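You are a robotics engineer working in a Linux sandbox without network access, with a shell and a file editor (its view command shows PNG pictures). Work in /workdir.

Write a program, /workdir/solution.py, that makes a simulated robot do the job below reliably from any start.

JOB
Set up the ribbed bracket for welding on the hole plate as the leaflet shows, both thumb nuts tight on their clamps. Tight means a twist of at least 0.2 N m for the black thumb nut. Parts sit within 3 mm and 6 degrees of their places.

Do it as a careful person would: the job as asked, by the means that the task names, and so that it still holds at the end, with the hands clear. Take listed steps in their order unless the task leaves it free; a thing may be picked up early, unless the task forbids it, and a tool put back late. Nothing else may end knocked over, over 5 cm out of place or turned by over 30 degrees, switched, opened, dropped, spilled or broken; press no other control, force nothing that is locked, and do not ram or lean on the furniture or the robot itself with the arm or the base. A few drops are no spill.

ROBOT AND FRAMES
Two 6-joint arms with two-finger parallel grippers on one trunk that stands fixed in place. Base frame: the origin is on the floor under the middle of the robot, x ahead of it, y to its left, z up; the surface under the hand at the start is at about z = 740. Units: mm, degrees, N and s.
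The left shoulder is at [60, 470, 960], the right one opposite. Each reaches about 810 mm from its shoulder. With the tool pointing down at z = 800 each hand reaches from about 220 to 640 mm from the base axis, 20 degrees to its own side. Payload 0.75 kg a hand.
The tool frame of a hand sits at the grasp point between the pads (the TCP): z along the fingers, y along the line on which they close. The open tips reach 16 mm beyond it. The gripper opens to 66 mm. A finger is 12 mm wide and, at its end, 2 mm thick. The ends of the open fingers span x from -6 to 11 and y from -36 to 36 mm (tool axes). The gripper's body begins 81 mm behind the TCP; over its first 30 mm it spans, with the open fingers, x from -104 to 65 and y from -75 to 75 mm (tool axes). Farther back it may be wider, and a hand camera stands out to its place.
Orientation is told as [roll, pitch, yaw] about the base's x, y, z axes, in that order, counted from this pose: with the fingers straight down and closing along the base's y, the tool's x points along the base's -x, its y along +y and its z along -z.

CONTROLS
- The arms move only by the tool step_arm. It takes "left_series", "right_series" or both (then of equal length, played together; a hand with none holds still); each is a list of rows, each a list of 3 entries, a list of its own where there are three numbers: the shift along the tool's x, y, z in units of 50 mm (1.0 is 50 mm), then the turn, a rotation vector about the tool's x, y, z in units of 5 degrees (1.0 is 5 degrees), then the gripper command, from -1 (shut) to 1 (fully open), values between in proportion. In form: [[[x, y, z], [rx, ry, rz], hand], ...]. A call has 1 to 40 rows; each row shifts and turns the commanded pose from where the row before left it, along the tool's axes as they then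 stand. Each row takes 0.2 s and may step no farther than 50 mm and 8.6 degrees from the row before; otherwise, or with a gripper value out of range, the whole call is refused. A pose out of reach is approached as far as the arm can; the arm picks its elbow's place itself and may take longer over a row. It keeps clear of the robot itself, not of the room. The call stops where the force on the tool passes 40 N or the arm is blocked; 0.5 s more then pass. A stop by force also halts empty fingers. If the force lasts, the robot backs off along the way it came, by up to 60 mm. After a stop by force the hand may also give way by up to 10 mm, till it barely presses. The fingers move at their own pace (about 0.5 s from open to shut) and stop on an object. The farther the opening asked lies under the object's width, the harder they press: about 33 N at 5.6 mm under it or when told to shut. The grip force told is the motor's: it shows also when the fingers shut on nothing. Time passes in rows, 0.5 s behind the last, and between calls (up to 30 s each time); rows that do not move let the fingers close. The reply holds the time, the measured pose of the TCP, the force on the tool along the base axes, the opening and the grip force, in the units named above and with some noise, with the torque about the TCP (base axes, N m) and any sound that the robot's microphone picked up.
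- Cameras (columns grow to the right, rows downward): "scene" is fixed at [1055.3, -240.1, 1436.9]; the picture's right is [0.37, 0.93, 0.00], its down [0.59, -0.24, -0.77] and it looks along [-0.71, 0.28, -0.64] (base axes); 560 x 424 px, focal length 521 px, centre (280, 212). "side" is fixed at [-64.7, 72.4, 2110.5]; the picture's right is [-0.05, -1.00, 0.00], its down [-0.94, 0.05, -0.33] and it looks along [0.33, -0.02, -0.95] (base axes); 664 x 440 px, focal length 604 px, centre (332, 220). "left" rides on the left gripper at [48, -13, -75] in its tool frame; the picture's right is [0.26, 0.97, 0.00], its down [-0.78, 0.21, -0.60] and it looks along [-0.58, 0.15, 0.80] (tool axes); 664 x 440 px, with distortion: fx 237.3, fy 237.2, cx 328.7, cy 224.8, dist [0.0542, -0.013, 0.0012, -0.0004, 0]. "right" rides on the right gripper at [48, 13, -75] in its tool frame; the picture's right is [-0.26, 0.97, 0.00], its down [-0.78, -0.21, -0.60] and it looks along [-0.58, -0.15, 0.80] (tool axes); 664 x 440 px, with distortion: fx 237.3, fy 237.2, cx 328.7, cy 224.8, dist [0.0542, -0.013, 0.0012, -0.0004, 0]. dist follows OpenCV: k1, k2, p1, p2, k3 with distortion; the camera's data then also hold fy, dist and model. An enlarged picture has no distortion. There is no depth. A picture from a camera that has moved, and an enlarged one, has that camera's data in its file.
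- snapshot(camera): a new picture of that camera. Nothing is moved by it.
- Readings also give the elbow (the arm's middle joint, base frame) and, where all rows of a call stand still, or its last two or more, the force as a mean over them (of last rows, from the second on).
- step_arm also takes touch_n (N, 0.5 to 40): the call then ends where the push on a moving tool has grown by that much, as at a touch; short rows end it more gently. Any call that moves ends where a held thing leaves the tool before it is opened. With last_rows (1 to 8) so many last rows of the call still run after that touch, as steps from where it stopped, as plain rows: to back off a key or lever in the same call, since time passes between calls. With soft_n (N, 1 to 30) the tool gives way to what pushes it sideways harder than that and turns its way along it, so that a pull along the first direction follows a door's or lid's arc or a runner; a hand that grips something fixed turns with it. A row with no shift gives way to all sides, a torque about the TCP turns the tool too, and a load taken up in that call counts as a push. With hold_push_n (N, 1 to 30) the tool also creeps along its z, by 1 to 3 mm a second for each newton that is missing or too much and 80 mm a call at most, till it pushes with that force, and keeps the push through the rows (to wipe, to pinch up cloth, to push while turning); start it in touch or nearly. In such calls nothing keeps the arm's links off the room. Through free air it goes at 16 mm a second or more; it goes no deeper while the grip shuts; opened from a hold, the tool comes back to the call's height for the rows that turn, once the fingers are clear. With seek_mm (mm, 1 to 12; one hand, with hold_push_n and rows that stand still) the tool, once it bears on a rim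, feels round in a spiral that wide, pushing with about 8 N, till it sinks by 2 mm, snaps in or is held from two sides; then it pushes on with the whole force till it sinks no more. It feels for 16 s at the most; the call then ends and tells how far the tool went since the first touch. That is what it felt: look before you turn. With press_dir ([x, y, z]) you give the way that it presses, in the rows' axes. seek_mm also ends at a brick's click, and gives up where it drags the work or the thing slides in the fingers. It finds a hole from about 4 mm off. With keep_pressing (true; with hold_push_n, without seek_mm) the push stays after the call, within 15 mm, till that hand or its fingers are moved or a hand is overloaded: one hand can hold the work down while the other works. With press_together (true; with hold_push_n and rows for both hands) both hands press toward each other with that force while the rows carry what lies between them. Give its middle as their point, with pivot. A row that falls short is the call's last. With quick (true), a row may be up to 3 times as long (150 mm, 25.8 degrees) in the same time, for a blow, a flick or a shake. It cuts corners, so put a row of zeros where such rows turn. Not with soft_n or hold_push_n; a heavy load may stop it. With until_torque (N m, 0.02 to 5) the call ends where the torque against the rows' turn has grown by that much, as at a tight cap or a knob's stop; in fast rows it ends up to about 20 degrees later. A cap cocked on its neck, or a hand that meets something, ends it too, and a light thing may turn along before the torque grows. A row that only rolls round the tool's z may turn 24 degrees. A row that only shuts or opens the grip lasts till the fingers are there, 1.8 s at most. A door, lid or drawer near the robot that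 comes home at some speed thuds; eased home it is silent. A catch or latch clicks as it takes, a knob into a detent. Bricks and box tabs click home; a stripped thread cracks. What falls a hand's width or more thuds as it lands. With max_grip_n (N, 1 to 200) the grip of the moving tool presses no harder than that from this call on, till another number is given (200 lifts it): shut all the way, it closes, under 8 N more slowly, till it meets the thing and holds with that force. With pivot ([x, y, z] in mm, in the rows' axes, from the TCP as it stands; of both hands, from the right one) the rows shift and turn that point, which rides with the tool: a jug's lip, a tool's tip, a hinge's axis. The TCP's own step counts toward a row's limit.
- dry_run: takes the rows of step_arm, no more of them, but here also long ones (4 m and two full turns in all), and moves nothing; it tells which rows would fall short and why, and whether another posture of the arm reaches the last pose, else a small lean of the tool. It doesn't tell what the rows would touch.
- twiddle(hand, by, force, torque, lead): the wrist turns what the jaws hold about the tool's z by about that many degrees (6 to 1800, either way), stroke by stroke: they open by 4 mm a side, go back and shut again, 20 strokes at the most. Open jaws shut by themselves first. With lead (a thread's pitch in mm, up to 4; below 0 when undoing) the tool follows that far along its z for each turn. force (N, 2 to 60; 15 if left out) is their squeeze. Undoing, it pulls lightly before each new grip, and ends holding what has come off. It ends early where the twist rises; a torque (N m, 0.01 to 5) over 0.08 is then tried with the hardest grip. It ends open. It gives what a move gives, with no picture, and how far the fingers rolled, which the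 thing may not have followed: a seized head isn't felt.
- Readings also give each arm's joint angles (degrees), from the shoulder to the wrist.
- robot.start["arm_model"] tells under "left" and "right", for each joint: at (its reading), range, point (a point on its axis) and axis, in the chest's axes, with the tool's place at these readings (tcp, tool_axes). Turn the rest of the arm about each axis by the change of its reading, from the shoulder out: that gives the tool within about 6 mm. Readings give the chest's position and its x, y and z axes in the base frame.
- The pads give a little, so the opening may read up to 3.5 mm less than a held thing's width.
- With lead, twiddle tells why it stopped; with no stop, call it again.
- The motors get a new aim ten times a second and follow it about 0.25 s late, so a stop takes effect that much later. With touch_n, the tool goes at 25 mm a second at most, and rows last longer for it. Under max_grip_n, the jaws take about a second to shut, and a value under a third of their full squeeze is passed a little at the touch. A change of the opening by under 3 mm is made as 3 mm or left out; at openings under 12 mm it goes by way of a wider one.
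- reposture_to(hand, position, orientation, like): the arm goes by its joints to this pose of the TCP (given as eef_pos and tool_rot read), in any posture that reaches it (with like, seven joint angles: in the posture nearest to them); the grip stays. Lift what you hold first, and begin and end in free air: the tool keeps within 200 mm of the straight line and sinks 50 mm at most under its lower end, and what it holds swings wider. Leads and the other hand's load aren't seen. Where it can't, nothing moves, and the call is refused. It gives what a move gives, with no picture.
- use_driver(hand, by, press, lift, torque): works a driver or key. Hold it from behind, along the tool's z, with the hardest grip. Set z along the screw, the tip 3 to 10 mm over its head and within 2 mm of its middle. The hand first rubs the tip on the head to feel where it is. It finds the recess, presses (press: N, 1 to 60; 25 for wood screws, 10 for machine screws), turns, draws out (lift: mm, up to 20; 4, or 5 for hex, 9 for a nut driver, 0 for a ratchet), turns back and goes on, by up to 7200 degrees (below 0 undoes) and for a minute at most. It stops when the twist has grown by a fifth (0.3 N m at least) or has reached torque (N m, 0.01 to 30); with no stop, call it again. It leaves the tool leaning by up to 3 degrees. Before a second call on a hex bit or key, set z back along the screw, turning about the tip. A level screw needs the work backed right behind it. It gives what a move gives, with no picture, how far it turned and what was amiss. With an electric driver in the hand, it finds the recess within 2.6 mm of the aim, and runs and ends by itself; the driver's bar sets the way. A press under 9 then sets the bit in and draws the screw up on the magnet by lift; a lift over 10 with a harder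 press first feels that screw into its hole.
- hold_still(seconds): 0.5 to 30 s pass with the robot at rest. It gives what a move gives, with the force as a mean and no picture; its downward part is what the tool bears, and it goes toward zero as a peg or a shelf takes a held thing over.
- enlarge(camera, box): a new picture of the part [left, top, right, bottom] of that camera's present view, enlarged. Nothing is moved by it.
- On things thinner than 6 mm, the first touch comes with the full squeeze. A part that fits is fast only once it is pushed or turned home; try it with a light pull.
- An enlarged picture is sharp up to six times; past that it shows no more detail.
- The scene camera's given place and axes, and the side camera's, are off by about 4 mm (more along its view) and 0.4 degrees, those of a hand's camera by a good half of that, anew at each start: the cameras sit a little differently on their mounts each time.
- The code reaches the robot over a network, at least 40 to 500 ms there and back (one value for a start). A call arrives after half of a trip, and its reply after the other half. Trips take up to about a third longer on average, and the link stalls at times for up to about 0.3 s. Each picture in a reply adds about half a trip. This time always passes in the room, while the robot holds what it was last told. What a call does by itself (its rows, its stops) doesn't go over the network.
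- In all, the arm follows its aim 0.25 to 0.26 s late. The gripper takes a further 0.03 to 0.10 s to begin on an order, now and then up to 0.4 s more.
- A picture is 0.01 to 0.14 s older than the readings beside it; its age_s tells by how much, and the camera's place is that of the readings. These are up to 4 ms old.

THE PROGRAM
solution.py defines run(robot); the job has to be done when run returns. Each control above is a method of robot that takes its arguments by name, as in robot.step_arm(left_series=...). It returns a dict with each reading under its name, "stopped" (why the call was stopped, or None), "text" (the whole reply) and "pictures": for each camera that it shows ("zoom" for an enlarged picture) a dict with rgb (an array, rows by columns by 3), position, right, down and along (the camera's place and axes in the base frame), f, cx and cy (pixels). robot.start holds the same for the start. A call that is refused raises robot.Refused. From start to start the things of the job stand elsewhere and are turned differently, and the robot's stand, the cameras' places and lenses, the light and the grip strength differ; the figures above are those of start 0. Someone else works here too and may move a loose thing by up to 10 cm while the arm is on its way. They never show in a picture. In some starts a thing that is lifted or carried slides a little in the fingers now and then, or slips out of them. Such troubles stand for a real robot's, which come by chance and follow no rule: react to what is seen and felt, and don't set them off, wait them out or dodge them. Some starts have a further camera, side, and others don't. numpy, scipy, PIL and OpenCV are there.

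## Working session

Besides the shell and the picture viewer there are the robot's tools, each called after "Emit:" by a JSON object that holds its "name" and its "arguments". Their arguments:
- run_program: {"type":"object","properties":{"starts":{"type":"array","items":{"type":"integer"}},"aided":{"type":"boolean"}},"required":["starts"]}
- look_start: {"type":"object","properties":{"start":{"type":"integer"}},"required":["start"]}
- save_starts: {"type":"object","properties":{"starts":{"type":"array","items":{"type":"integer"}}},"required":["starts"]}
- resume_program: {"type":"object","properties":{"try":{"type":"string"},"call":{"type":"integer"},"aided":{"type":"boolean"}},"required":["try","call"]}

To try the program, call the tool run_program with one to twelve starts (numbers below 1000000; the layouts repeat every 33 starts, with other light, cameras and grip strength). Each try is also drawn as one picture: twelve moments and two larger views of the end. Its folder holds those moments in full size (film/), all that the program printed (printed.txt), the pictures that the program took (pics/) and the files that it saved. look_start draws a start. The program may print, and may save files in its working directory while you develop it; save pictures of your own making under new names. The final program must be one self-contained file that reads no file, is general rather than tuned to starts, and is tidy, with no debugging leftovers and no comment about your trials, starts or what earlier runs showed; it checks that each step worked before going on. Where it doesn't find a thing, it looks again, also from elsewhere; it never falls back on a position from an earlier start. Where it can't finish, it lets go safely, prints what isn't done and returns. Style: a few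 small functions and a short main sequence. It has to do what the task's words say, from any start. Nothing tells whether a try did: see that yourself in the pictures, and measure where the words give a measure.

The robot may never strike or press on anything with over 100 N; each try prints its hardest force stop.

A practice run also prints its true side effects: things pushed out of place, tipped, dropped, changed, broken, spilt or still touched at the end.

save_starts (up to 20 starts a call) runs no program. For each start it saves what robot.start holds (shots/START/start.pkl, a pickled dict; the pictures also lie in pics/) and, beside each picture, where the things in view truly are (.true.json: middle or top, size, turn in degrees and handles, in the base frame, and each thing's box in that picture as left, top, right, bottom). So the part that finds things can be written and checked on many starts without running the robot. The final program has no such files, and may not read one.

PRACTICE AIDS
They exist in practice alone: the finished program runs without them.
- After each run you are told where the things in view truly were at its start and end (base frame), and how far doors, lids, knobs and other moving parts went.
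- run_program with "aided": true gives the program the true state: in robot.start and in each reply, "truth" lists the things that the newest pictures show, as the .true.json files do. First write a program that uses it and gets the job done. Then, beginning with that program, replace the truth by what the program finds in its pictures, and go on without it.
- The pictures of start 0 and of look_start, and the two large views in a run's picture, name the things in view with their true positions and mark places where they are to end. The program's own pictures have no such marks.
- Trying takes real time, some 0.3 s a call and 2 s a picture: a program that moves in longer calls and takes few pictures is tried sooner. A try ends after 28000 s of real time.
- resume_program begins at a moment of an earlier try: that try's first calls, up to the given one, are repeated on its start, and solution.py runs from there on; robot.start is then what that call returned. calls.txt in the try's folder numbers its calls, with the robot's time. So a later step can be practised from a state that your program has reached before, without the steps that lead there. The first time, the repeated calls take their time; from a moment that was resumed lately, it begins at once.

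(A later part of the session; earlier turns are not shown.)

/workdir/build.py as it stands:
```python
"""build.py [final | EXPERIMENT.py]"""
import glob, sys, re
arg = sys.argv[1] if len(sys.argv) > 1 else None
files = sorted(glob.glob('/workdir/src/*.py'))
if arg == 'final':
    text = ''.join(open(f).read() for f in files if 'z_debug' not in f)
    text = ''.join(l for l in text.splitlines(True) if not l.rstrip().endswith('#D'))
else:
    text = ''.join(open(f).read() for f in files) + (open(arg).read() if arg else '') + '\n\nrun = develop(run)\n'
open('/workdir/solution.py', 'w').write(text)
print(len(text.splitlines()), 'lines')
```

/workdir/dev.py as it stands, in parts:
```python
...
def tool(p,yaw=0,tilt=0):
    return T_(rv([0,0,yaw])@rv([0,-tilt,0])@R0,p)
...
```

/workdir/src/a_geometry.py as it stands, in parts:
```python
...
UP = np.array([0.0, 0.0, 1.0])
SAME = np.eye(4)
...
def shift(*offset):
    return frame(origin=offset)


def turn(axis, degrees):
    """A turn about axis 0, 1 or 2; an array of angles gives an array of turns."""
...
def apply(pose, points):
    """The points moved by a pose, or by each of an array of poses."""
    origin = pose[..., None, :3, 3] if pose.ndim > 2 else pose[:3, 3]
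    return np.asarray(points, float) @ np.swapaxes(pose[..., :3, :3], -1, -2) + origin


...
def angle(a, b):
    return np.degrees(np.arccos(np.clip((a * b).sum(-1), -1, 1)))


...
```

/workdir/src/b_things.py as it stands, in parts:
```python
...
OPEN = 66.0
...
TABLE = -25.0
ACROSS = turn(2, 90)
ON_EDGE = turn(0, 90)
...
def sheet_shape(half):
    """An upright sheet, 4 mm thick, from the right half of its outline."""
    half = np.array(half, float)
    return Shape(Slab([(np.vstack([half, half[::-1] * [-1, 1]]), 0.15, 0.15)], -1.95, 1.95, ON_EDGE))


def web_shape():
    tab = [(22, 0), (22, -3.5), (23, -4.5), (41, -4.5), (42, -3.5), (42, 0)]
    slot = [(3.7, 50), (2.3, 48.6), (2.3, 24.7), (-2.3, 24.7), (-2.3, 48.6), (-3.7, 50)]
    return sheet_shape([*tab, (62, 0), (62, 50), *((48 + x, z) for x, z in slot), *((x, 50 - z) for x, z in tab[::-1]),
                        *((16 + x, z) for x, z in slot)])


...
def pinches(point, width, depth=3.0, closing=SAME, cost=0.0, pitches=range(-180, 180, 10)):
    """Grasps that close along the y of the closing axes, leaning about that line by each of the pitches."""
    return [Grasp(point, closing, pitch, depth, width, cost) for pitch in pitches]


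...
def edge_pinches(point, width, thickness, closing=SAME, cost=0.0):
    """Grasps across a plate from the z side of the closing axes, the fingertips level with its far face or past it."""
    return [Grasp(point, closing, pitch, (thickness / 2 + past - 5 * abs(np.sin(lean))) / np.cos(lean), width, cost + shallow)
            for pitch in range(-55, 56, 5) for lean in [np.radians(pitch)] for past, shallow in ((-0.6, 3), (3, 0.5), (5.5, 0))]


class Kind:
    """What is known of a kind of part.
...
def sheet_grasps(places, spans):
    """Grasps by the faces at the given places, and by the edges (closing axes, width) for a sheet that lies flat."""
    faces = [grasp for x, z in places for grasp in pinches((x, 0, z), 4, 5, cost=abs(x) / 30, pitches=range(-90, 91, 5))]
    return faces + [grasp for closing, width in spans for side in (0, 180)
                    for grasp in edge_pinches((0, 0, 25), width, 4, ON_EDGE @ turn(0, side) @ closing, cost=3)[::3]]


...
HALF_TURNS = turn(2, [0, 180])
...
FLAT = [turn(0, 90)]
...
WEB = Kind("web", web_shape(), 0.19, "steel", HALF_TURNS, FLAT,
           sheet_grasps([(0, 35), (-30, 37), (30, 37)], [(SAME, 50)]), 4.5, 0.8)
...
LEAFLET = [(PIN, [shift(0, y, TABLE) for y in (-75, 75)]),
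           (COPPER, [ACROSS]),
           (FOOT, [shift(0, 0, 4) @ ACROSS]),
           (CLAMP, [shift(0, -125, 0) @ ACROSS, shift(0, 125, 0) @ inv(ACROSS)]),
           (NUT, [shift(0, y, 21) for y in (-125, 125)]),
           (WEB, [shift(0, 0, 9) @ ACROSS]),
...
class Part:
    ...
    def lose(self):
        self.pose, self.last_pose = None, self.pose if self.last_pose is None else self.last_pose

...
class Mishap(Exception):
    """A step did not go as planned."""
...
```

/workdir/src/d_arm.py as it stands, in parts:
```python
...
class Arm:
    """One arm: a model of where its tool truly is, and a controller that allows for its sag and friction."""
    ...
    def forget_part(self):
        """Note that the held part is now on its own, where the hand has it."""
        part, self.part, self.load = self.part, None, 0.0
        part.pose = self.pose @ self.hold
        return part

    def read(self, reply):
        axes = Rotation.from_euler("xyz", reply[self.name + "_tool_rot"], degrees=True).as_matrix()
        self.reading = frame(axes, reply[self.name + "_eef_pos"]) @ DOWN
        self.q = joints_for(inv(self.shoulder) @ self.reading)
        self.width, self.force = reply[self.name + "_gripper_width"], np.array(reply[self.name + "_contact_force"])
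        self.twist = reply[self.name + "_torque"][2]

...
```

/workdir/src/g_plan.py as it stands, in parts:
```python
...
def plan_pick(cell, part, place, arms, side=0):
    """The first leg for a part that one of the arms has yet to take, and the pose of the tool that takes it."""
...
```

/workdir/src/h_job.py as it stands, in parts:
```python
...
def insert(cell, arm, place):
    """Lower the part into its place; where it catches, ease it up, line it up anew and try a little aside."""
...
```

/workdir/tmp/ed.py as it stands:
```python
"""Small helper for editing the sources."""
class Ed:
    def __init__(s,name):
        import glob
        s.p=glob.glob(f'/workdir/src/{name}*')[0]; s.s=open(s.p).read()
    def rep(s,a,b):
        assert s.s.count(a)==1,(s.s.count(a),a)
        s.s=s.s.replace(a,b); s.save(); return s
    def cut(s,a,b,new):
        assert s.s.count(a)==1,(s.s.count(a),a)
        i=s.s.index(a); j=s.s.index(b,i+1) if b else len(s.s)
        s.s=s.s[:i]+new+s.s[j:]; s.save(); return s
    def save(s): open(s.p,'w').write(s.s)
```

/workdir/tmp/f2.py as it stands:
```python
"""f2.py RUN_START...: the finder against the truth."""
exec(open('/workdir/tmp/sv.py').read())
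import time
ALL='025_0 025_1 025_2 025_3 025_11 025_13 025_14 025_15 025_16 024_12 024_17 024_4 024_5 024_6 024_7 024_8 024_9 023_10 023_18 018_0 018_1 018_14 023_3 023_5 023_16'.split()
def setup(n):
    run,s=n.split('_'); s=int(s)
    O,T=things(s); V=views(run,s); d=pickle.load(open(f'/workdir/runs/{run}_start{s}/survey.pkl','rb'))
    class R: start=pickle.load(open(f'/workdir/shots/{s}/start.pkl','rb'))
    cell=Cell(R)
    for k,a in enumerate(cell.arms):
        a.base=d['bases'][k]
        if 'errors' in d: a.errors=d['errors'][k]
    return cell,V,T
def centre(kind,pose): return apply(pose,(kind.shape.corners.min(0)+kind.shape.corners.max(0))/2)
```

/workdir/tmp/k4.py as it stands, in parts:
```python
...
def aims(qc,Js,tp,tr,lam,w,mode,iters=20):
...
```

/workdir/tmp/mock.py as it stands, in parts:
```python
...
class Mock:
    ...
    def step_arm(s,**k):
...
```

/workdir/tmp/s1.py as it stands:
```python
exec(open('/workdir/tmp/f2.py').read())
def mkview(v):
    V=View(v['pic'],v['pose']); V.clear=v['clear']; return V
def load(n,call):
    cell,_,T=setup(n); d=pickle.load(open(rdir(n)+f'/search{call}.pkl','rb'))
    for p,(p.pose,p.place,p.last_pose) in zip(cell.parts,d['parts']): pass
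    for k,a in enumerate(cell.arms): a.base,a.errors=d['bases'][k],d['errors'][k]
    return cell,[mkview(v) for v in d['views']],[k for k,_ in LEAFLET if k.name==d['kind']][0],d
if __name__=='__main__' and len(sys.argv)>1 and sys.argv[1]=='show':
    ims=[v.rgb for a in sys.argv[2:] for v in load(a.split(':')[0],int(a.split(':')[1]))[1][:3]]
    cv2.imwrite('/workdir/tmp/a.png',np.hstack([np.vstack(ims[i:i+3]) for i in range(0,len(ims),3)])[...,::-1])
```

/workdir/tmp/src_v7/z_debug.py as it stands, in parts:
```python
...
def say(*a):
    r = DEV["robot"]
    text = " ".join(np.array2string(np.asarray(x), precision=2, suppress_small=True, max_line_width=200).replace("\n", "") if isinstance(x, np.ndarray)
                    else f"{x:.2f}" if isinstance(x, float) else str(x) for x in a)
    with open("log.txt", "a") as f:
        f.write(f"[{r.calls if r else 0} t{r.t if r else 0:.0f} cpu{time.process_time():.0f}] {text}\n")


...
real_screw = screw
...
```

```bash
cd /workdir; export OMP_NUM_THREADS=1; cat > tmp/e7.py <<'EOF'
import sys; sys.path.insert(0,'/workdir/tmp')
from ed import Ed
b=Ed('b')
b.cut('def sheet_grasps(','def round_grasps','''def sheet_grasps(places, spans):
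    """Grasps by the faces at the given places, and by the edges (x, z, closing axes, width) for a sheet that lies flat."""
    faces = [grasp for x, z in places for grasp in pinches((x, 0, z), 4, 5, cost=abs(x) / 30, pitches=range(-90, 91, 5))]
    return faces + [grasp for x, z, closing, width in spans for side in (0, 180)
                    for grasp in edge_pinches((x, 0, z), width, 4, ON_EDGE @ turn(0, side) @ closing, cost=3)[::3]]


''')
b.cut('WEB = Kind(','BOSS = Kind','''WEB = Kind("web", web_shape(), 0.19, "steel", HALF_TURNS, FLAT,
           sheet_grasps([(0, 35), (-30, 37), (30, 37)], [(0, 25, SAME, 50), *((x, 54, way, 20) for x in (-32, 32) for way in BOTH_WAYS)]),
           4.5, 0.8)
RIB = Kind("rib", sheet_shape([(2.3, 25.3), (2.3, 1.4), (3.7, 0), (27, 0), (27, 50)]), 0.08, "steel", HALF_TURNS, FLAT,
           sheet_grasps([(0, 39), (-13, 39), (13, 39)], [(0, 25, SAME, 50), *((0, 25, way, 54) for way in BOTH_WAYS)]), 50, 1.0)
''')
b.rep('ACROSS = turn(2, 90)\n','ACROSS, BOTH_WAYS = turn(2, 90), turn(2, [90, -90])\n')
b.rep('for closing in (ACROSS, inv(ACROSS)) for z in','for closing in BOTH_WAYS for z in')
EOF
python3 tmp/e7.py; cat > tmp/s7.py <<'EOF'
exec(open('/workdir/tmp/s1.py').read())
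cell,V,kind,d=load('029_20',564)
def note(*a): pass
print(len(WEB.grasps),len(RIB.grasps))
web=[p for p in cell.parts if p.kind is WEB][0]; web.pose=web.place=LEAFLET[5][1][0]
part=[p for p in cell.parts if p.kind is RIB][0]
for place in LEAFLET[6][1][::3]:
  for spot in ((-130,-120),(110,100),(0,190)):
    out=[]
    for pose in [shift(*spot,TABLE)@turn(2,y)@RIB.rests[0] for y in range(0,360,45)]:
        part.pose=pose; leg,tool=plan_pick(cell,part,place,cell.arms)
        out.append((round(float(leg.cost),1),leg.then,leg.grasp and (leg.grasp.width,round(angle(tool[:3,2],-UP)))))
    print(out)
EOF
time python3 tmp/s7.py; cat tmp/fake.py | head -30
```

```text
200 249
[(11.6, 'fit', (54, 40)), (11.7, 'fit', (54, 35)), (12.9, 'fit', (54, 35)), (31.8, 'set down', (50, 0)), (11.9, 'fit', (54, 40)), (11.5, 'fit', (54, 45)), (11.6, 'fit', (54, 40)), (31.8, 'set down', (54, 0))]
[(inf, None, None), (inf, None, None), (inf, None, None), (inf, None, None), (inf, None, None), (inf, None, None), (inf, None, None), (inf, None, None)]
[(inf, None, None), (inf, None, None), (inf, None, None), (inf, None, None), (inf, None, None), (inf, None, None), (inf, None, None), (inf, None, None)]
[(12.9, 'fit', (54, 50)), (31.9, 'set down', (54, 0)), (31.9, 'set down', (54, 0)), (31.9, 'set down', (50, 0)), (12.6, 'fit', (54, 40)), (11.9, 'fit', (54, 50)), (12.3, 'fit', (54, 50)), (31.9, 'set down', (50, 0))]
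[(inf, None, None), (inf, None, None), (inf, None, None), (inf, None, None), (inf, None, None), (inf, None, None), (inf, None, None), (inf, None, None)]
[(inf, None, None), (inf, None, None), (inf, None, None), (inf, None, None), (inf, None, None), (inf, None, None), (inf, None, None), (inf, None, None)]
"""Syntax and name check."""
import ast,builtins,sys
src=open('/workdir/solution.py').read(); tree=ast.parse(src)
defined=set(dir(builtins))
for n in ast.walk(tree):
    if isinstance(n,(ast.FunctionDef,ast.ClassDef)): defined.add(n.name)
    elif isinstance(n,ast.Name) and isinstance(n.ctx,ast.Store): defined.add(n.id)
    elif isinstance(n,ast.arg): defined.add(n.arg)
    elif isinstance(n,ast.alias): defined.add((n.asname or n.name).split('.')[0])
    elif isinstance(n,ast.ExceptHandler) and n.name: defined.add(n.name)
used={n.id for n in ast.walk(tree) if isinstance(n,ast.Name) and isinstance(n.ctx,ast.Load)}
attrs={n.attr for n in ast.walk(tree) if isinstance(n,ast.Attribute)}
print('undefined',used-defined)
top={n.name for n in tree.body if isinstance(n,(ast.FunctionDef,ast.ClassDef))}|{m.id for n in tree.body if isinstance(n,ast.Assign) for t in n.targets for m in ast.walk(t) if isinstance(m,ast.Name)}
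print('unused',top-used, {m.name for n in tree.body if isinstance(n,ast.ClassDef) for m in n.body if isinstance(m,ast.FunctionDef)}-attrs)
real	0m13.094s
user	0m13.009s
sys	0m0.080s
```

```bash
cd /workdir; export OMP_NUM_THREADS=1; cat > tmp/drop.py <<'EOF'


# practice only: lets parts fall on purpose, to exercise the recovery
MOST_FAILURES = 5
real_order, real_lift, real_survey, plain_bring = Arm.order, lift, survey, bring
DROP = dict(armed=None, done=set(), rng=None)
CHANCE = {"locating pin": .25, "copper plate": .25, "foot plate": .25, "strap clamp": .35, "thumb nut": .35, "web": .4, "rib": .55, "top plate": .6, "weld boss": .45}


def let_fall(arm):
    say("DROPPING", arm.part.kind.name, apply(arm.pose @ arm.hold, arm.part.kind.shape.middle))
    DROP["armed"] = None
    arm.robot.step_arm(**{arm.name + "_series": [[[0, 0, 0], [0, 0, 0], float(2 * min(max(arm.width + 6, 13), OPEN) / OPEN - 1)]]})
    part = arm.forget_part()
    part.lose()
    arm.in_step = False
    raise Mishap(f"the {part.kind.name} was let fall")


def order(arm, aims):
    if DROP["armed"] and arm.part and arm.load and len(aims) > 5:
        real_order(arm, aims[:max(1, int(len(aims) * DROP["armed"]))])
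        let_fall(arm)
    real_order(arm, aims)


Arm.order = order


def lift(cell, arm):
    if DROP["rng"] is None:
        DROP["rng"] = np.random.default_rng(int(abs(cell.robot.start["left_eef_pos"][0] * 10 + cell.robot.start["right_eef_pos"][1] * 1000)))
    rng, part, first = DROP["rng"], arm.part, id(arm.part) not in DROP["done"]
    DROP["done"].add(id(part))
    real_lift(cell, arm)
    if first and rng.random() < CHANCE[part.kind.name]:
        if rng.random() < 0.25:
            let_fall(arm)
        DROP["armed"] = rng.uniform(0.1, 1)


def survey(cell):
    if any(part.pose is not None for part in cell.parts) and DROP.get("surveys", 0) >= 2:
        return
    DROP["surveys"] = DROP.get("surveys", 0) + 1
    real_survey(cell)


def screw(cell, arm, place, degrees):
    part = arm.part
    real_screw(cell, arm, place, min(degrees, 200))
    part.tight = True
EOF
python3 build.py tmp/drop.py; python3 tmp/fake.py; sed -n 1,60p tmp/mock.py
```

```text
2340 lines
undefined set()
unused {'plain_bring', 'LOG'} {'__init__', '__getattr__'}
"""Runs the job on a mock robot with perfect sight, to catch plain errors. mock.py START [MISHAP_RATE]"""
import os,sys
os.environ['OMP_NUM_THREADS']='1'
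exec(open('/workdir/tmp/p1.py').read().split("if __name__")[0])
VERB=int(os.environ.get('V',0))
def note(what,*a):
    if what in ('plan','leg','MISHAP','GAVE UP','RECOVERY FAILED','nut','tow') or VERB: print(f'{ROBOT.t:.0f}',what,*[np.round(x,1) if isinstance(x,(float,np.ndarray)) else x for x in a if not isinstance(x,(list,Fit,View))])
def trace(*a): pass
def truth(k): return ""
def checkpoint(*a): pass
class Mock:
    Refused=KeyError
    def __init__(s,start):
        s.start=start; s.t=0; s.cmd={}; s.q={}; s.w={'left':66,'right':66}; s.target={}; s.cell=None; s.turned=0
        for n,side in (('left',1),('right',-1)):
            s.q[n]=PARKED.copy(); s.cmd[n]=shift(60,470*side,960)@chain(PARKED)[6]
    def go(s,n):
        arm=[a for a in s.cell.arms if a.name==n][0]
        o=joints_for(inv(arm.shoulder)@s.cmd[n]); own,load=torques(o,arm.load)
        bal=o+SAG*own+GIVE*load; fr=FRICTION+FRICTION_RISE*abs(own+load)
        s.q[n]=s.q[n].clip(bal-fr,bal+fr)
        s.short|= o[1]>-8.8 or o[2]<1
    def reply(s):
        r=dict(t=s.t,stopped=None,text='out of reach' if s.short else '')
        for n,side in (('left',1),('right',-1)):
            p=shift(60,470*side,960)@chain(s.q[n])[6]
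            r[n+'_tool_rot']=Rotation.from_matrix((p@DOWN)[:3,:3]).as_euler('xyz',degrees=True); r[n+'_eef_pos']=p[:3,3]
            r[n+'_gripper_width']=s.w[n]; r[n+'_contact_force']=[0,0,0]; r[n+'_torque']=[0,0,0]
        return r
    def step_arm(s,**k):
        s.short=False
        (key,rows),=[(a,b) for a,b in k.items() if a.endswith('series')]; n=key[:-7]
        assert 1<=len(rows)<=40
        for a,b,g in rows:
            assert norm(a)<=1 and norm(b)<=8.6/5 and -1<=g<=1
            s.cmd[n]=s.cmd[n]@frame(rot(np.array(b)*5),np.array(a)*50); s.go(n); s.t+=.2
        s.w[n]=max(33*(g+1),s.target.get(n,0)-1.2) if g<-0.99 else 33*(g+1); s.t+=.8
        return s.reply()
    def reposture_to(s,hand,position,orientation,like):
        s.short=False
        s.cmd[hand]=frame(Rotation.from_euler('xyz',orientation,degrees=True).as_matrix(),position)@DOWN; s.go(hand); s.t+=2
        return s.reply()
class FakeView:
    def __init__(s,pose): s.pose=pose
rng=np.random.default_rng(0); RATE=float(sys.argv[2]) if len(sys.argv)>2 else 0
def fit(view,bodies,about,spread,others=()):
    return Fit(about,spread,score=0.9 if rng.random()>RATE else 0.1,count=200)
Cell.look=lambda s,arm,points: FakeView(arm.pose@arm.mount)
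Arm.register=lambda *a,**k: True
def identify(cell,kind,views,area,apart,hints=()):
    for p in cell.parts:
        if p.kind is kind and p.pose is None: p.pose=p.last_pose
real_take=take_hold
def take_hold(cell,arm,part,grasp,tool):
    ROBOT.target[arm.name]=grasp.width; real_take(cell,arm,part,grasp,tool)
real_look=look_at_place
def look_at_place(cell,arm,part,place):
    real_look(cell,arm,part,place)
    if part.kind is NUT: part.pose=part.pose.copy(); part.pose[2,3]=max(21,part.pose[2,3]-2)
real_wind=wind
```

```bash
cd /workdir; export OMP_NUM_THREADS=1; sed -i 's/def identify(cell,kind,views,area,apart,hints=()):/def identify(cell,kind,views,area,apart,least,hints=()):/' tmp/mock.py; sed -n 60,100p tmp/mock.py; timeout 200 python3 tmp/mock.py 0 2>&1 | tail -25 | cut -c1-200
```

```text
real_wind=wind
def wind(arm,tools,pieces,twists):
    real_wind(arm,tools,pieces,[-9]*3); twists+=[0.3,0.3] if arm.part.pose[2,3]<21.5 else [0]
real_sink=sink
def sink(arm,place,end,most):
    ok=real_sink(arm,place,end,most); arm.move(tool_over(arm,place,end),6,free=False); return ok
real_set=set_down
def set_down(cell,arm,tool):
    part=arm.part; pose=tool@arm.hold; real_set(cell,arm,tool); part.pose=pose
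real_tow=tow
def tow(cell,part,arm,*a):
    ROBOT.target[arm.name]=0; real_tow(cell,part,arm,*a)
wake_up=survey=lambda cell: None
calibrate=lambda cell,arm: None
RealCell=Cell
for s in sys.argv[1].split(','):
    cell=truecell(int(s)); ROBOT=Mock(cell.robot.start); ROBOT.cell=cell; ROBOT.short=False
    cell.robot=ROBOT
    for a in cell.arms: a.robot=ROBOT; a.read(ROBOT.reply())
    for a in cell.arms: a.reposture(PARKED)
    Cell=lambda robot: cell
    t=time.process_time(); run(ROBOT); Cell=RealCell
    print('START',s,'sim time',round(ROBOT.t),'cpu',round(time.process_time()-t),'left',[p.kind.name for p in cell.parts if p.place is None])
469 nut 2.4 16 0 [-0.  -0.2 -5.2 -0.  -0.   0. ]
497 plan thumb nut 1.5 ('right', 'fit', array([ 0.,  0., 11.]), 27.4, 10, 10)
507 MISHAP the thumb nut lies another way round 
509 plan thumb nut 22.4 ('right', 'set down', array([0., 0., 8.]), 27.4, 50, 42)
523 leg thumb nut 18.2 set down
536 plan thumb nut 5.2 ('right', 'fit', array([ 0.,  0., 11.]), 27.4, 45, 45)
551 leg thumb nut 2.9 fit
562 nut 2.4 16 0 [-0.  -0.2 -5.2 -0.  -0.   0. ]
590 plan thumb nut 1.5 ('right', 'fit', array([ 0.,  0., 11.]), 27.4, 20, 20)
600 MISHAP the thumb nut lies another way round 
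603 plan thumb nut 22.5 ('right', 'set down', array([0., 0., 8.]), 27.4, 55, 38)
613 leg thumb nut 17.4 set down
625 plan thumb nut 4.5 ('right', 'fit', array([ 0.,  0., 11.]), 27.4, 50, 40)
637 leg thumb nut 2.2 fit
648 nut 2.3 16 0 [-0.  -0.1 -5.2 -0.  -0.   0. ]
676 plan thumb nut 0.8 ('right', 'fit', array([ 0.,  0., 11.]), 27.4, 15, 15)
687 MISHAP the thumb nut lies another way round 
689 plan thumb nut 21.8 ('right', 'set down', array([0., 0., 8.]), 27.4, 40, 52)
703 leg thumb nut 19.5 set down
715 plan thumb nut 4.5 ('right', 'fit', array([ 0.,  0., 11.]), 27.4, 50, 40)
731 leg thumb nut 2.2 fit
742 nut 2.2 16 0 [-0.1 -0.2 -5.3 -0.1 -0.   0. ]
Stopped, as a thumb nut could not be fitted: the thumb nut lies another way round. Not fitted: thumb nut, thumb nut, web, rib, rib, rib, rib, top plate, weld boss, weld boss
770 GAVE UP a thumb nut could not be fitted: the thumb nut lies another way round
START 0 sim time 780 cpu 29 left ['thumb nut', 'thumb nut', 'web', 'rib', 'rib', 'rib', 'rib', 'top plate', 'weld boss', 'weld boss']
```

Emit:
{"name": "run_program", "arguments": {"starts": [20,33,40,42,45,50,51,52,56,61], "aided": true}}

```text
start 20: the program ran to its end; ended at 1110 s after 626 calls; force stops 0; side effects: none; picture: runs/031_start20/film.png
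truly, at the start (base frame, mm): copper backing plate middle [384.0, -340.0, 752.0], turned -87.0 degrees; bracket foot plate middle [475.0, -340.0, 752.0], turned -90.0 degrees; bracket top plate middle [596.0, -322.0, 753.0], turned -90.0 degrees; bracket web middle [470.0, 260.0, 775.0], turned -90.0 degrees; bracket rib middle [548.0, 326.0, 770.0], turned 0.0 degrees; bracket rib middle [548.0, 282.0, 770.0], turned 0.0 degrees; bracket rib middle [548.0, 238.0, 770.0], turned 0.0 degrees; bracket rib middle [548.0, 194.0, 770.0], turned 0.0 degrees; locating pin middle [295.0, 57.0, 766.0], turned -70.0 degrees; weld boss middle [415.0, 228.0, 750.0], turned -162.0 degrees; strap clamp middle [267.0, 267.0, 747.0], turned 5.0 degrees; locating pin middle [424.0, 134.0, 766.0], turned 50.0 degrees; weld boss middle [315.0, 343.0, 750.0], turned 85.0 degrees; strap clamp middle [610.0, 49.0, 747.0], turned -117.0 degrees; black thumb nut middle [608.0, -25.0, 748.0], turned 9.0 degrees; black thumb nut middle [326.0, -174.0, 748.0], turned 26.0 degrees
truly, at the end (base frame, mm): copper backing plate middle [490.0, -30.0, 767.0], turned -90.0 degrees; bracket foot plate middle [490.0, -30.0, 772.0], turned 90.0 degrees; bracket top plate middle [490.0, -30.0, 827.0], turned -90.0 degrees; bracket web middle [490.0, -30.0, 799.0], turned -90.0 degrees; bracket rib middle [490.0, 18.0, 799.0], turned 0.0 degrees; bracket rib middle [490.0, -14.0, 799.0], turned 0.0 degrees; bracket rib middle [490.0, -46.0, 799.0], turned 0.0 degrees; bracket rib middle [490.0, -78.0, 799.0], turned 180.0 degrees; locating pin middle [490.0, -105.0, 766.0], turned -80.0 degrees; weld boss middle [490.0, -89.0, 834.0], turned 93.0 degrees; strap clamp middle [490.0, 85.0, 776.0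], turned 90.0 degrees; locating pin middle [490.0, 45.0, 766.0], turned 9.0 degrees; weld boss middle [490.0, 28.0, 834.0], turned -35.0 degrees; strap clamp middle [490.0, -146.0, 776.0], turned -90.0 degrees; black thumb nut middle [541.0, 45.0, 778.0], turned 141.0 degrees; black thumb nut middle [490.0, -155.0, 799.0], turned -143.0 degrees
SKIPPED a thumb nut could not be fitted: a thumb nut is not to be found

start 33: the program ran to its end; ended at 1160 s after 592 calls; force stops 1, the hardest at 40 N; side effects: none; picture: runs/031_start33/film.png
truly, at the start (base frame, mm): copper backing plate middle [325.0, -277.0, 752.0], turned -93.0 degrees; bracket foot plate middle [429.0, -237.0, 752.0], turned -91.0 degrees; bracket top plate middle [527.0, -256.0, 753.0], turned -91.0 degrees; bracket web middle [420.0, 360.0, 775.0], turned -90.0 degrees; bracket rib middle [498.0, 426.0, 770.0], turned 0.0 degrees; bracket rib middle [498.0, 382.0, 770.0], turned 0.0 degrees; bracket rib middle [498.0, 338.0, 770.0], turned 0.0 degrees; bracket rib middle [498.0, 294.0, 770.0], turned 0.0 degrees; locating pin middle [228.0, 166.0, 766.0], turned -54.0 degrees; weld boss middle [338.0, 347.0, 750.0], turned -36.0 degrees; strap clamp middle [233.0, 288.0, 747.0], turned -76.0 degrees; locating pin middle [301.0, 48.0, 766.0], turned 130.0 degrees; weld boss middle [558.0, 49.0, 750.0], turned 126.0 degrees; strap clamp middle [270.0, 5.0, 747.0], turned 172.0 degrees; black thumb nut middle [363.0, 268.0, 748.0], turned -171.0 degrees; black thumb nut middle [298.0, -61.0, 748.0], turned -66.0 degrees
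truly, at the end (base frame, mm): copper backing plate middle [440.0, 70.0, 767.0], turned 90.0 degrees; bracket foot plate middle [440.0, 70.0, 772.0], turned -90.0 degrees; bracket top plate middle [527.0, -256.0, 753.0], turned -91.0 degrees; bracket web middle [526.0, 181.0, 762.0], turned 26.0 degrees; bracket rib middle [498.0, 426.0, 770.0], turned 0.0 degrees; bracket rib middle [498.0, 382.0, 770.0], turned 0.0 degrees; bracket rib middle [498.0, 338.0, 770.0], turned 0.0 degrees; bracket rib middle [498.0, 294.0, 770.0], turned 0.0 degrees; locating pin middle [440.0, 145.0, 766.0], turned -56.0 degrees; weld boss middle [338.0, 347.0, 750.0], turned -36.0 degrees; strap clamp middle [440.0, 186.0, 776.0], turned 90.0 degrees; locating pin middle [440.0, -5.0, 766.0], turned 2.0 degrees; weld boss middle [558.0, 49.0, 750.0], turned 126.0 degrees; strap clamp middle [440.0, -46.0, 776.0], turned -90.0 degrees; black thumb nut middle [440.0, 195.0, 800.0], turned -6.0 degrees; black thumb nut middle [440.0, -55.0, 800.0], turned -17.0 degrees
Stopped, as a web could not be fitted: the fingers missed the web. Not fitted: web, rib, rib, rib, rib, top plate, weld boss, weld boss

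start 40: the program ran to its end; ended at 1910 s after 1063 calls; force stops 6, the hardest at 80 N; side effects: none; picture: runs/031_start40/film.png
truly, at the start (base frame, mm): copper backing plate middle [335.0, -240.0, 752.0], turned -90.0 degrees; bracket foot plate middle [423.0, -211.0, 752.0], turned -87.0 degrees; bracket top plate middle [546.0, -219.0, 753.0], turned -85.0 degrees; bracket web middle [420.0, 360.0, 775.0], turned -90.0 degrees; bracket rib middle [498.0, 426.0, 770.0], turned 0.0 degrees; bracket rib middle [498.0, 382.0, 770.0], turned 0.0 degrees; bracket rib middle [498.0, 338.0, 770.0], turned 0.0 degrees; bracket rib middle [498.0, 294.0, 770.0], turned 0.0 degrees; locating pin middle [520.0, 203.0, 766.0], turned -7.0 degrees; weld boss middle [664.0, 305.0, 750.0], turned 49.0 degrees; strap clamp middle [256.0, 265.0, 751.0], turned 134.0 degrees; locating pin middle [349.0, 241.0, 766.0], turned -149.0 degrees; weld boss middle [335.0, 428.0, 750.0], turned -37.0 degrees; strap clamp middle [308.0, 1.0, 747.0], turned 166.0 degrees; black thumb nut middle [228.0, -55.0, 748.0], turned 79.0 degrees; black thumb nut middle [329.0, -54.0, 748.0], turned -127.0 degrees
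truly, at the end (base frame, mm): copper backing plate middle [440.0, 70.0, 767.0], turned -90.0 degrees; bracket foot plate middle [439.0, 70.0, 772.0], turned -90.0 degrees; bracket top plate middle [439.0, 69.0, 827.0], turned -90.0 degrees; bracket web middle [439.0, 69.0, 799.0], turned -90.0 degrees; bracket rib middle [498.0, 426.0, 770.0], turned 0.0 degrees; bracket rib middle [570.0, 47.0, 765.0], turned -2.0 degrees; bracket rib middle [502.0, 89.0, 792.0], turned 77.0 degrees; bracket rib middle [579.0, 63.0, 767.0], turned -69.0 degrees; locating pin middle [440.0, -5.0, 766.0], turned -11.0 degrees; weld boss middle [440.0, 10.0, 834.0], turned 11.0 degrees; strap clamp middle [327.0, 3.0, 768.0], turned 90.0 degrees; locating pin middle [440.0, 145.0, 766.0], turned -169.0 degrees; weld boss middle [444.0, 357.0, 755.0], turned 167.0 degrees; strap clamp middle [440.0, -46.0, 776.0], turned -89.0 degrees; black thumb nut middle [440.0, -55.0, 800.0], turned 36.0 degrees; black thumb nut middle [440.0, 195.0, 799.0], turned 155.0 degrees
SKIPPED a strap clamp could not be fitted: the strap clamp lies another way round
SKIPPED a rib could not be fitted: a rib is not to be found
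SKIPPED a rib could not be fitted: a rib is not to be found
SKIPPED a rib could not be fitted: a rib is not to be found
SKIPPED a rib could not be fitted: the fingers missed the rib
SKIPPED a weld boss could not be fitted: the weld boss lies another way round

start 42: the program ran to its end; ended at 1470 s after 657 calls; force stops 0; side effects: none; picture: runs/031_start42/film.png
truly, at the start (base frame, mm): copper backing plate middle [293.0, -209.0, 752.0], turned -93.0 degrees; bracket foot plate middle [428.0, -243.0, 752.0], turned -93.0 degrees; bracket top plate middle [515.0, -240.0, 753.0], turned -90.0 degrees; bracket web middle [420.0, 360.0, 775.0], turned -90.0 degrees; bracket rib middle [498.0, 426.0, 770.0], turned 0.0 degrees; bracket rib middle [498.0, 382.0, 770.0], turned 0.0 degrees; bracket rib middle [498.0, 338.0, 770.0], turned 0.0 degrees; bracket rib middle [498.0, 294.0, 770.0], turned 0.0 degrees; locating pin middle [586.0, 113.0, 766.0], turned 171.0 degrees; weld boss middle [600.0, 342.0, 750.0], turned 72.0 degrees; strap clamp middle [565.0, 5.0, 747.0], turned 36.0 degrees; locating pin middle [239.0, 335.0, 766.0], turned 94.0 degrees; weld boss middle [623.0, 397.0, 750.0], turned 61.0 degrees; strap clamp middle [339.0, 315.0, 751.0], turned 50.0 degrees; black thumb nut middle [300.0, 20.0, 748.0], turned 98.0 degrees; black thumb nut middle [265.0, -53.0, 748.0], turned -97.0 degrees
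truly, at the end (base frame, mm): copper backing plate middle [440.0, 70.0, 767.0], turned 90.0 degrees; bracket foot plate middle [440.0, 70.0, 772.0], turned -90.0 degrees; bracket top plate middle [440.0, 70.0, 827.0], turned -90.0 degrees; bracket web middle [440.0, 70.0, 799.0], turned -90.0 degrees; bracket rib middle [440.0, 118.0, 799.0], turned -180.0 degrees; bracket rib middle [440.0, 87.0, 799.0], turned -180.0 degrees; bracket rib middle [440.0, 55.0, 799.0], turned -180.0 degrees; bracket rib middle [440.0, 22.0, 799.0], turned -180.0 degrees; locating pin middle [440.0, -5.0, 766.0], turned -48.0 degrees; weld boss middle [440.0, 11.0, 834.0], turned 161.0 degrees; strap clamp middle [440.0, -45.0, 776.0], turned -90.0 degrees; locating pin middle [440.0, 145.0, 766.0], turned 169.0 degrees; weld boss middle [440.0, 129.0, 834.0], turned 122.0 degrees; strap clamp middle [440.0, 185.0, 776.0], turned 90.0 degrees; black thumb nut middle [440.0, 195.0, 800.0], turned -99.0 degrees; black thumb nut middle [440.0, -55.0, 800.0], turned -128.0 degrees

start 45: the program ran to its end; ended at 475 s after 192 calls; force stops 0; side effects: none; picture: runs/031_start45/film.png
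truly, at the start (base frame, mm): copper backing plate middle [374.0, -287.0, 752.0], turned -87.0 degrees; bracket foot plate middle [484.0, -322.0, 752.0], turned -95.0 degrees; bracket top plate middle [577.0, -219.0, 751.0], turned -95.0 degrees; bracket web middle [470.0, 310.0, 775.0], turned -90.0 degrees; bracket rib middle [548.0, 376.0, 770.0], turned 0.0 degrees; bracket rib middle [548.0, 332.0, 770.0], turned 0.0 degrees; bracket rib middle [548.0, 288.0, 770.0], turned 0.0 degrees; bracket rib middle [548.0, 244.0, 770.0], turned 0.0 degrees; locating pin middle [305.0, 412.0, 766.0], turned 138.0 degrees; weld boss middle [297.0, 179.0, 750.0], turned -21.0 degrees; strap clamp middle [336.0, -115.0, 747.0], turned 14.0 degrees; locating pin middle [380.0, 327.0, 766.0], turned -8.0 degrees; weld boss middle [605.0, 123.0, 750.0], turned 120.0 degrees; strap clamp middle [351.0, -40.0, 747.0], turned 33.0 degrees; black thumb nut middle [407.0, 205.0, 748.0], turned -169.0 degrees; black thumb nut middle [295.0, -293.0, 748.0], turned 23.0 degrees
truly, at the end (base frame, mm): copper backing plate middle [485.0, 20.0, 788.0], turned 91.0 degrees; bracket foot plate middle [484.0, -322.0, 752.0], turned -95.0 degrees; bracket top plate middle [577.0, -219.0, 751.0], turned -95.0 degrees; bracket web middle [470.0, 310.0, 775.0], turned -90.0 degrees; bracket rib middle [548.0, 376.0, 770.0], turned 0.0 degrees; bracket rib middle [548.0, 332.0, 770.0], turned 0.0 degrees; bracket rib middle [548.0, 288.0, 770.0], turned 0.0 degrees; bracket rib middle [548.0, 244.0, 770.0], turned 0.0 degrees; locating pin middle [490.0, 95.0, 766.0], turned -29.0 degrees; weld boss middle [297.0, 179.0, 750.0], turned -21.0 degrees; strap clamp middle [336.0, -115.0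, 747.0], turned 14.0 degrees; locating pin middle [490.0, -55.0, 766.0], turned -102.0 degrees; weld boss middle [605.0, 123.0, 750.0], turned 120.0 degrees; strap clamp middle [351.0, -40.0, 747.0], turned 33.0 degrees; black thumb nut middle [407.0, 205.0, 748.0], turned -169.0 degrees; black thumb nut middle [295.0, -293.0, 748.0], turned 23.0 degrees
Stopped, as a copper plate could not be fitted: no hand can take the copper plate. Not fitted: copper plate, foot plate, strap clamp, strap clamp, thumb nut, thumb nut, web, rib, rib, rib, rib, top plate, weld boss, weld boss

start 50: the program ran to its end; ended at 1423 s after 691 calls; force stops 0; side effects: none; picture: runs/031_start50/film.png
truly, at the start (base frame, mm): copper backing plate middle [349.0, -256.0, 752.0], turned -89.0 degrees; bracket foot plate middle [425.0, -290.0, 752.0], turned -90.0 degrees; bracket top plate middle [515.0, -290.0, 753.0], turned -90.0 degrees; bracket web middle [420.0, 310.0, 775.0], turned -90.0 degrees; bracket rib middle [498.0, 376.0, 770.0], turned 0.0 degrees; bracket rib middle [498.0, 332.0, 770.0], turned 0.0 degrees; bracket rib middle [498.0, 288.0, 770.0], turned 0.0 degrees; bracket rib middle [498.0, 244.0, 770.0], turned 0.0 degrees; locating pin middle [344.0, 66.0, 766.0], turned -81.0 degrees; weld boss middle [569.0, 278.0, 750.0], turned 31.0 degrees; strap clamp middle [261.0, -47.0, 747.0], turned -79.0 degrees; locating pin middle [240.0, 158.0, 766.0], turned 159.0 degrees; weld boss middle [519.0, 186.0, 750.0], turned -156.0 degrees; strap clamp middle [268.0, 274.0, 751.0], turned -159.0 degrees; black thumb nut middle [316.0, -11.0, 748.0], turned 77.0 degrees; black thumb nut middle [557.0, -105.0, 748.0], turned 34.0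 degrees
truly, at the end (base frame, mm): copper backing plate middle [440.0, 20.0, 767.0], turned -90.0 degrees; bracket foot plate middle [440.0, 20.0, 772.0], turned -90.0 degrees; bracket top plate middle [440.0, 20.0, 827.0], turned -90.0 degrees; bracket web middle [440.0, 20.0, 799.0], turned -90.0 degrees; bracket rib middle [498.0, 376.0, 770.0], turned 0.0 degrees; bracket rib middle [498.0, 332.0, 770.0], turned 0.0 degrees; bracket rib middle [440.0, 36.0, 799.0], turned -180.0 degrees; bracket rib middle [576.0, 65.0, 767.0], turned -107.0 degrees; locating pin middle [440.0, -55.0, 766.0], turned -136.0 degrees; weld boss middle [440.0, 79.0, 834.0], turned 16.0 degrees; strap clamp middle [440.0, -95.0, 776.0], turned -90.0 degrees; locating pin middle [440.0, 95.0, 766.0], turned -7.0 degrees; weld boss middle [441.0, -39.0, 834.0], turned -110.0 degrees; strap clamp middle [440.0, 136.0, 776.0], turned 90.0 degrees; black thumb nut middle [440.0, 145.0, 799.0], turned -63.0 degrees; black thumb nut middle [440.0, -105.0, 800.0], turned -172.0 degrees
SKIPPED a rib could not be fitted: the fingers missed the rib
SKIPPED a rib could not be fitted: the rib is not where it was seen
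SKIPPED a rib could not be fitted: the rib is not where it was seen

start 51: the program ran to its end; ended at 1566 s after 821 calls; force stops 0; side effects: none; picture: runs/031_start51/film.png
truly, at the start (base frame, mm): copper backing plate middle [339.0, -208.0, 752.0], turned -89.0 degrees; bracket foot plate middle [425.0, -240.0, 752.0], turned -90.0 degrees; bracket top plate middle [531.0, -174.0, 751.0], turned -100.0 degrees; bracket web middle [420.0, 360.0, 775.0], turned -90.0 degrees; bracket rib middle [498.0, 426.0, 770.0], turned 0.0 degrees; bracket rib middle [498.0, 382.0, 770.0], turned 0.0 degrees; bracket rib middle [498.0, 338.0, 770.0], turned 0.0 degrees; bracket rib middle [498.0, 294.0, 770.0], turned 0.0 degrees; locating pin middle [250.0, 188.0, 766.0], turned -173.0 degrees; weld boss middle [236.0, 299.0, 750.0], turned -174.0 degrees; strap clamp middle [373.0, 359.0, 749.0], turned -170.0 degrees; locating pin middle [633.0, 491.0, 766.0], turned -157.0 degrees; weld boss middle [557.0, 208.0, 750.0], turned -158.0 degrees; strap clamp middle [322.0, -59.0, 747.0], turned 100.0 degrees; black thumb nut middle [560.0, 85.0, 748.0], turned 104.0 degrees; black thumb nut middle [341.0, -346.0, 748.0], turned -122.0 degrees
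truly, at the end (base frame, mm): copper backing plate middle [440.0, 70.0, 767.0], turned -90.0 degrees; bracket foot plate middle [440.0, 70.0, 772.0], turned -90.0 degrees; bracket top plate middle [440.0, 70.0, 827.0], turned -90.0 degrees; bracket web middle [440.0, 70.0, 799.0], turned -90.0 degrees; bracket rib middle [440.0, 118.0, 799.0], turned 0.0 degrees; bracket rib middle [440.0, 86.0, 799.0], turned -180.0 degrees; bracket rib middle [440.0, 54.0, 799.0], turned -180.0 degrees; bracket rib middle [441.0, 22.0, 799.0], turned 0.0 degrees; locating pin middle [440.0, -5.0, 766.0], turned -101.0 degrees; weld boss middle [233.0, 307.0, 751.0], turned -169.0 degrees; strap clamp middle [408.0, -126.0, 751.0], turned -90.0 degrees; locating pin middle [440.0, 145.0, 766.0], turned -158.0 degrees; weld boss middle [441.0, 11.0, 834.0], turned -143.0 degrees; strap clamp middle [440.0, -45.0, 776.0], turned -89.0 degrees; black thumb nut middle [440.0, 195.0, 800.0], turned -40.0 degrees; black thumb nut middle [440.0, -55.0, 800.0], turned 106.0 degrees
SKIPPED a strap clamp could not be fitted: the strap clamp was let fall
SKIPPED a weld boss could not be fitted: a weld boss is not to be found

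start 52: the program ran to its end; ended at 1941 s after 846 calls; force stops 0; side effects: none; picture: runs/031_start52/film.png
truly, at the start (base frame, mm): copper backing plate middle [368.0, -424.0, 752.0], turned -90.0 degrees; bracket foot plate middle [472.0, -422.0, 752.0], turned -93.0 degrees; bracket top plate middle [591.0, -316.0, 751.0], turned -90.0 degrees; bracket web middle [470.0, 210.0, 775.0], turned -90.0 degrees; bracket rib middle [548.0, 276.0, 770.0], turned 0.0 degrees; bracket rib middle [548.0, 232.0, 770.0], turned 0.0 degrees; bracket rib middle [548.0, 188.0, 770.0], turned 0.0 degrees; bracket rib middle [548.0, 144.0, 770.0], turned 0.0 degrees; locating pin middle [294.0, 97.0, 766.0], turned 147.0 degrees; weld boss middle [462.0, 99.0, 750.0], turned -140.0 degrees; strap clamp middle [365.0, -143.0, 747.0], turned 45.0 degrees; locating pin middle [605.0, -62.0, 766.0], turned -66.0 degrees; weld boss middle [495.0, 356.0, 750.0], turned -153.0 degrees; strap clamp middle [290.0, -115.0, 747.0], turned -163.0 degrees; black thumb nut middle [333.0, -260.0, 748.0], turned 159.0 degrees; black thumb nut middle [387.0, -276.0, 748.0], turned 10.0 degrees
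truly, at the end (base frame, mm): copper backing plate middle [490.0, -80.0, 767.0], turned 90.0 degrees; bracket foot plate middle [490.0, -81.0, 772.0], turned -90.0 degrees; bracket top plate middle [491.0, -80.0, 827.0], turned -90.0 degrees; bracket web middle [490.0, -81.0, 799.0], turned -90.0 degrees; bracket rib middle [616.0, -31.0, 767.0], turned 122.0 degrees; bracket rib middle [555.0, 201.0, 758.0], turned 0.0 degrees; bracket rib middle [490.0, -97.0, 799.0], turned 0.0 degrees; bracket rib middle [490.0, -129.0, 799.0], turned 180.0 degrees; locating pin middle [490.0, -5.0, 766.0], turned 149.0 degrees; weld boss middle [490.0, -139.0, 834.0], turned -95.0 degrees; strap clamp middle [490.0, -195.0, 776.0], turned -90.0 degrees; locating pin middle [490.0, -155.0, 766.0], turned -34.0 degrees; weld boss middle [490.0, 298.0, 755.0], turned -139.0 degrees; strap clamp middle [490.0, 35.0, 776.0], turned 90.0 degrees; black thumb nut middle [490.0, 45.0, 800.0], turned 11.0 degrees; black thumb nut middle [490.0, -205.0, 799.0], turned -76.0 degrees
SKIPPED a rib could not be fitted: the rib is not where it was seen
SKIPPED a rib could not be fitted: the rib is not where it was seen
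SKIPPED a weld boss could not be fitted: a weld boss is not to be found

start 56: the program ran to its end; ended at 922 s after 430 calls; force stops 0; side effects: none; picture: runs/031_start56/film.png
truly, at the start (base frame, mm): copper backing plate middle [335.0, -240.0, 752.0], turned -90.0 degrees; bracket foot plate middle [425.0, -240.0, 752.0], turned -90.0 degrees; bracket top plate middle [515.0, -240.0, 753.0], turned -90.0 degrees; bracket web middle [420.0, 360.0, 775.0], turned -90.0 degrees; bracket rib middle [498.0, 426.0, 770.0], turned 0.0 degrees; bracket rib middle [498.0, 382.0, 770.0], turned 0.0 degrees; bracket rib middle [498.0, 338.0, 770.0], turned 0.0 degrees; bracket rib middle [498.0, 294.0, 770.0], turned 0.0 degrees; locating pin middle [582.0, 314.0, 766.0], turned -110.0 degrees; weld boss middle [546.0, 67.0, 750.0], turned 81.0 degrees; strap clamp middle [251.0, 180.0, 747.0], turned 117.0 degrees; locating pin middle [415.0, 229.0, 766.0], turned -151.0 degrees; weld boss middle [553.0, 193.0, 750.0], turned 159.0 degrees; strap clamp middle [253.0, 89.0, 751.0], turned -57.0 degrees; black thumb nut middle [294.0, -8.0, 748.0], turned -92.0 degrees; black thumb nut middle [334.0, -92.0, 748.0], turned 9.0 degrees
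truly, at the end (base frame, mm): copper backing plate middle [440.0, 70.0, 767.0], turned 90.0 degrees; bracket foot plate middle [440.0, 70.0, 772.0], turned 90.0 degrees; bracket top plate middle [515.0, -240.0, 753.0], turned -90.0 degrees; bracket web middle [459.0, 155.0, 801.0], turned -90.0 degrees; bracket rib middle [498.0, 426.0, 770.0], turned 0.0 degrees; bracket rib middle [498.0, 382.0, 770.0], turned 0.0 degrees; bracket rib middle [498.0, 338.0, 770.0], turned 0.0 degrees; bracket rib middle [498.0, 294.0, 770.0], turned 0.0 degrees; locating pin middle [440.0, 145.0, 766.0], turned -110.0 degrees; weld boss middle [333.0, 22.0, 750.0], turned 96.0 degrees; strap clamp middle [440.0, 186.0, 776.0], turned 90.0 degrees; locating pin middle [440.0, -5.0, 766.0], turned 89.0 degrees; weld boss middle [553.0, 193.0, 750.0], turned 159.0 degrees; strap clamp middle [440.0, -46.0, 776.0], turned -90.0 degrees; black thumb nut middle [440.0, 195.0, 800.0], turned -59.0 degrees; black thumb nut middle [440.0, -55.0, 800.0], turned 74.0 degrees
Stopped, as a web could not be fitted: a web is not to be found. Not fitted: web, rib, rib, rib, rib, top plate, weld boss, weld boss

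start 61: the program ran to its end; ended at 1279 s after 662 calls; force stops 0; side effects: none; picture: runs/031_start61/film.png
truly, at the start (base frame, mm): copper backing plate middle [343.0, -194.0, 749.0], turned -83.0 degrees; bracket foot plate middle [475.0, -290.0, 752.0], turned -90.0 degrees; bracket top plate middle [622.0, -324.0, 753.0], turned -87.0 degrees; bracket web middle [470.0, 310.0, 775.0], turned -90.0 degrees; bracket rib middle [548.0, 376.0, 770.0], turned 0.0 degrees; bracket rib middle [548.0, 332.0, 770.0], turned 0.0 degrees; bracket rib middle [548.0, 288.0, 770.0], turned 0.0 degrees; bracket rib middle [548.0, 244.0, 770.0], turned 0.0 degrees; locating pin middle [403.0, 385.0, 766.0], turned 100.0 degrees; weld boss middle [507.0, 189.0, 751.0], turned -3.0 degrees; strap clamp middle [324.0, 134.0, 751.0], turned 179.0 degrees; locating pin middle [663.0, 410.0, 766.0], turned 75.0 degrees; weld boss middle [418.0, 180.0, 750.0], turned 156.0 degrees; strap clamp middle [603.0, 154.0, 747.0], turned 132.0 degrees; black thumb nut middle [341.0, -20.0, 748.0], turned 23.0 degrees; black thumb nut middle [561.0, -188.0, 748.0], turned 162.0 degrees
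truly, at the end (base frame, mm): copper backing plate middle [490.0, 20.0, 767.0], turned -90.0 degrees; bracket foot plate middle [491.0, 20.0, 772.0], turned -90.0 degrees; bracket top plate middle [491.0, 19.0, 827.0], turned -90.0 degrees; bracket web middle [491.0, 20.0, 799.0], turned 90.0 degrees; bracket rib middle [491.0, 68.0, 799.0], turned 180.0 degrees; bracket rib middle [491.0, 36.0, 799.0], turned 0.0 degrees; bracket rib middle [491.0, 4.0, 799.0], turned 0.0 degrees; bracket rib middle [491.0, -28.0, 799.0], turned 0.0 degrees; locating pin middle [490.0, -55.0, 766.0], turned -9.0 degrees; weld boss middle [491.0, 78.0, 834.0], turned 68.0 degrees; strap clamp middle [490.0, -96.0, 776.0], turned -90.0 degrees; locating pin middle [490.0, 95.0, 766.0], turned 79.0 degrees; weld boss middle [491.0, -40.0, 834.0], turned -160.0 degrees; strap clamp middle [490.0, 135.0, 776.0], turned 92.0 degrees; black thumb nut middle [490.0, 145.0, 800.0], turned -108.0 degrees; black thumb nut middle [490.0, -105.0, 800.0], turned -87.0 degrees
```

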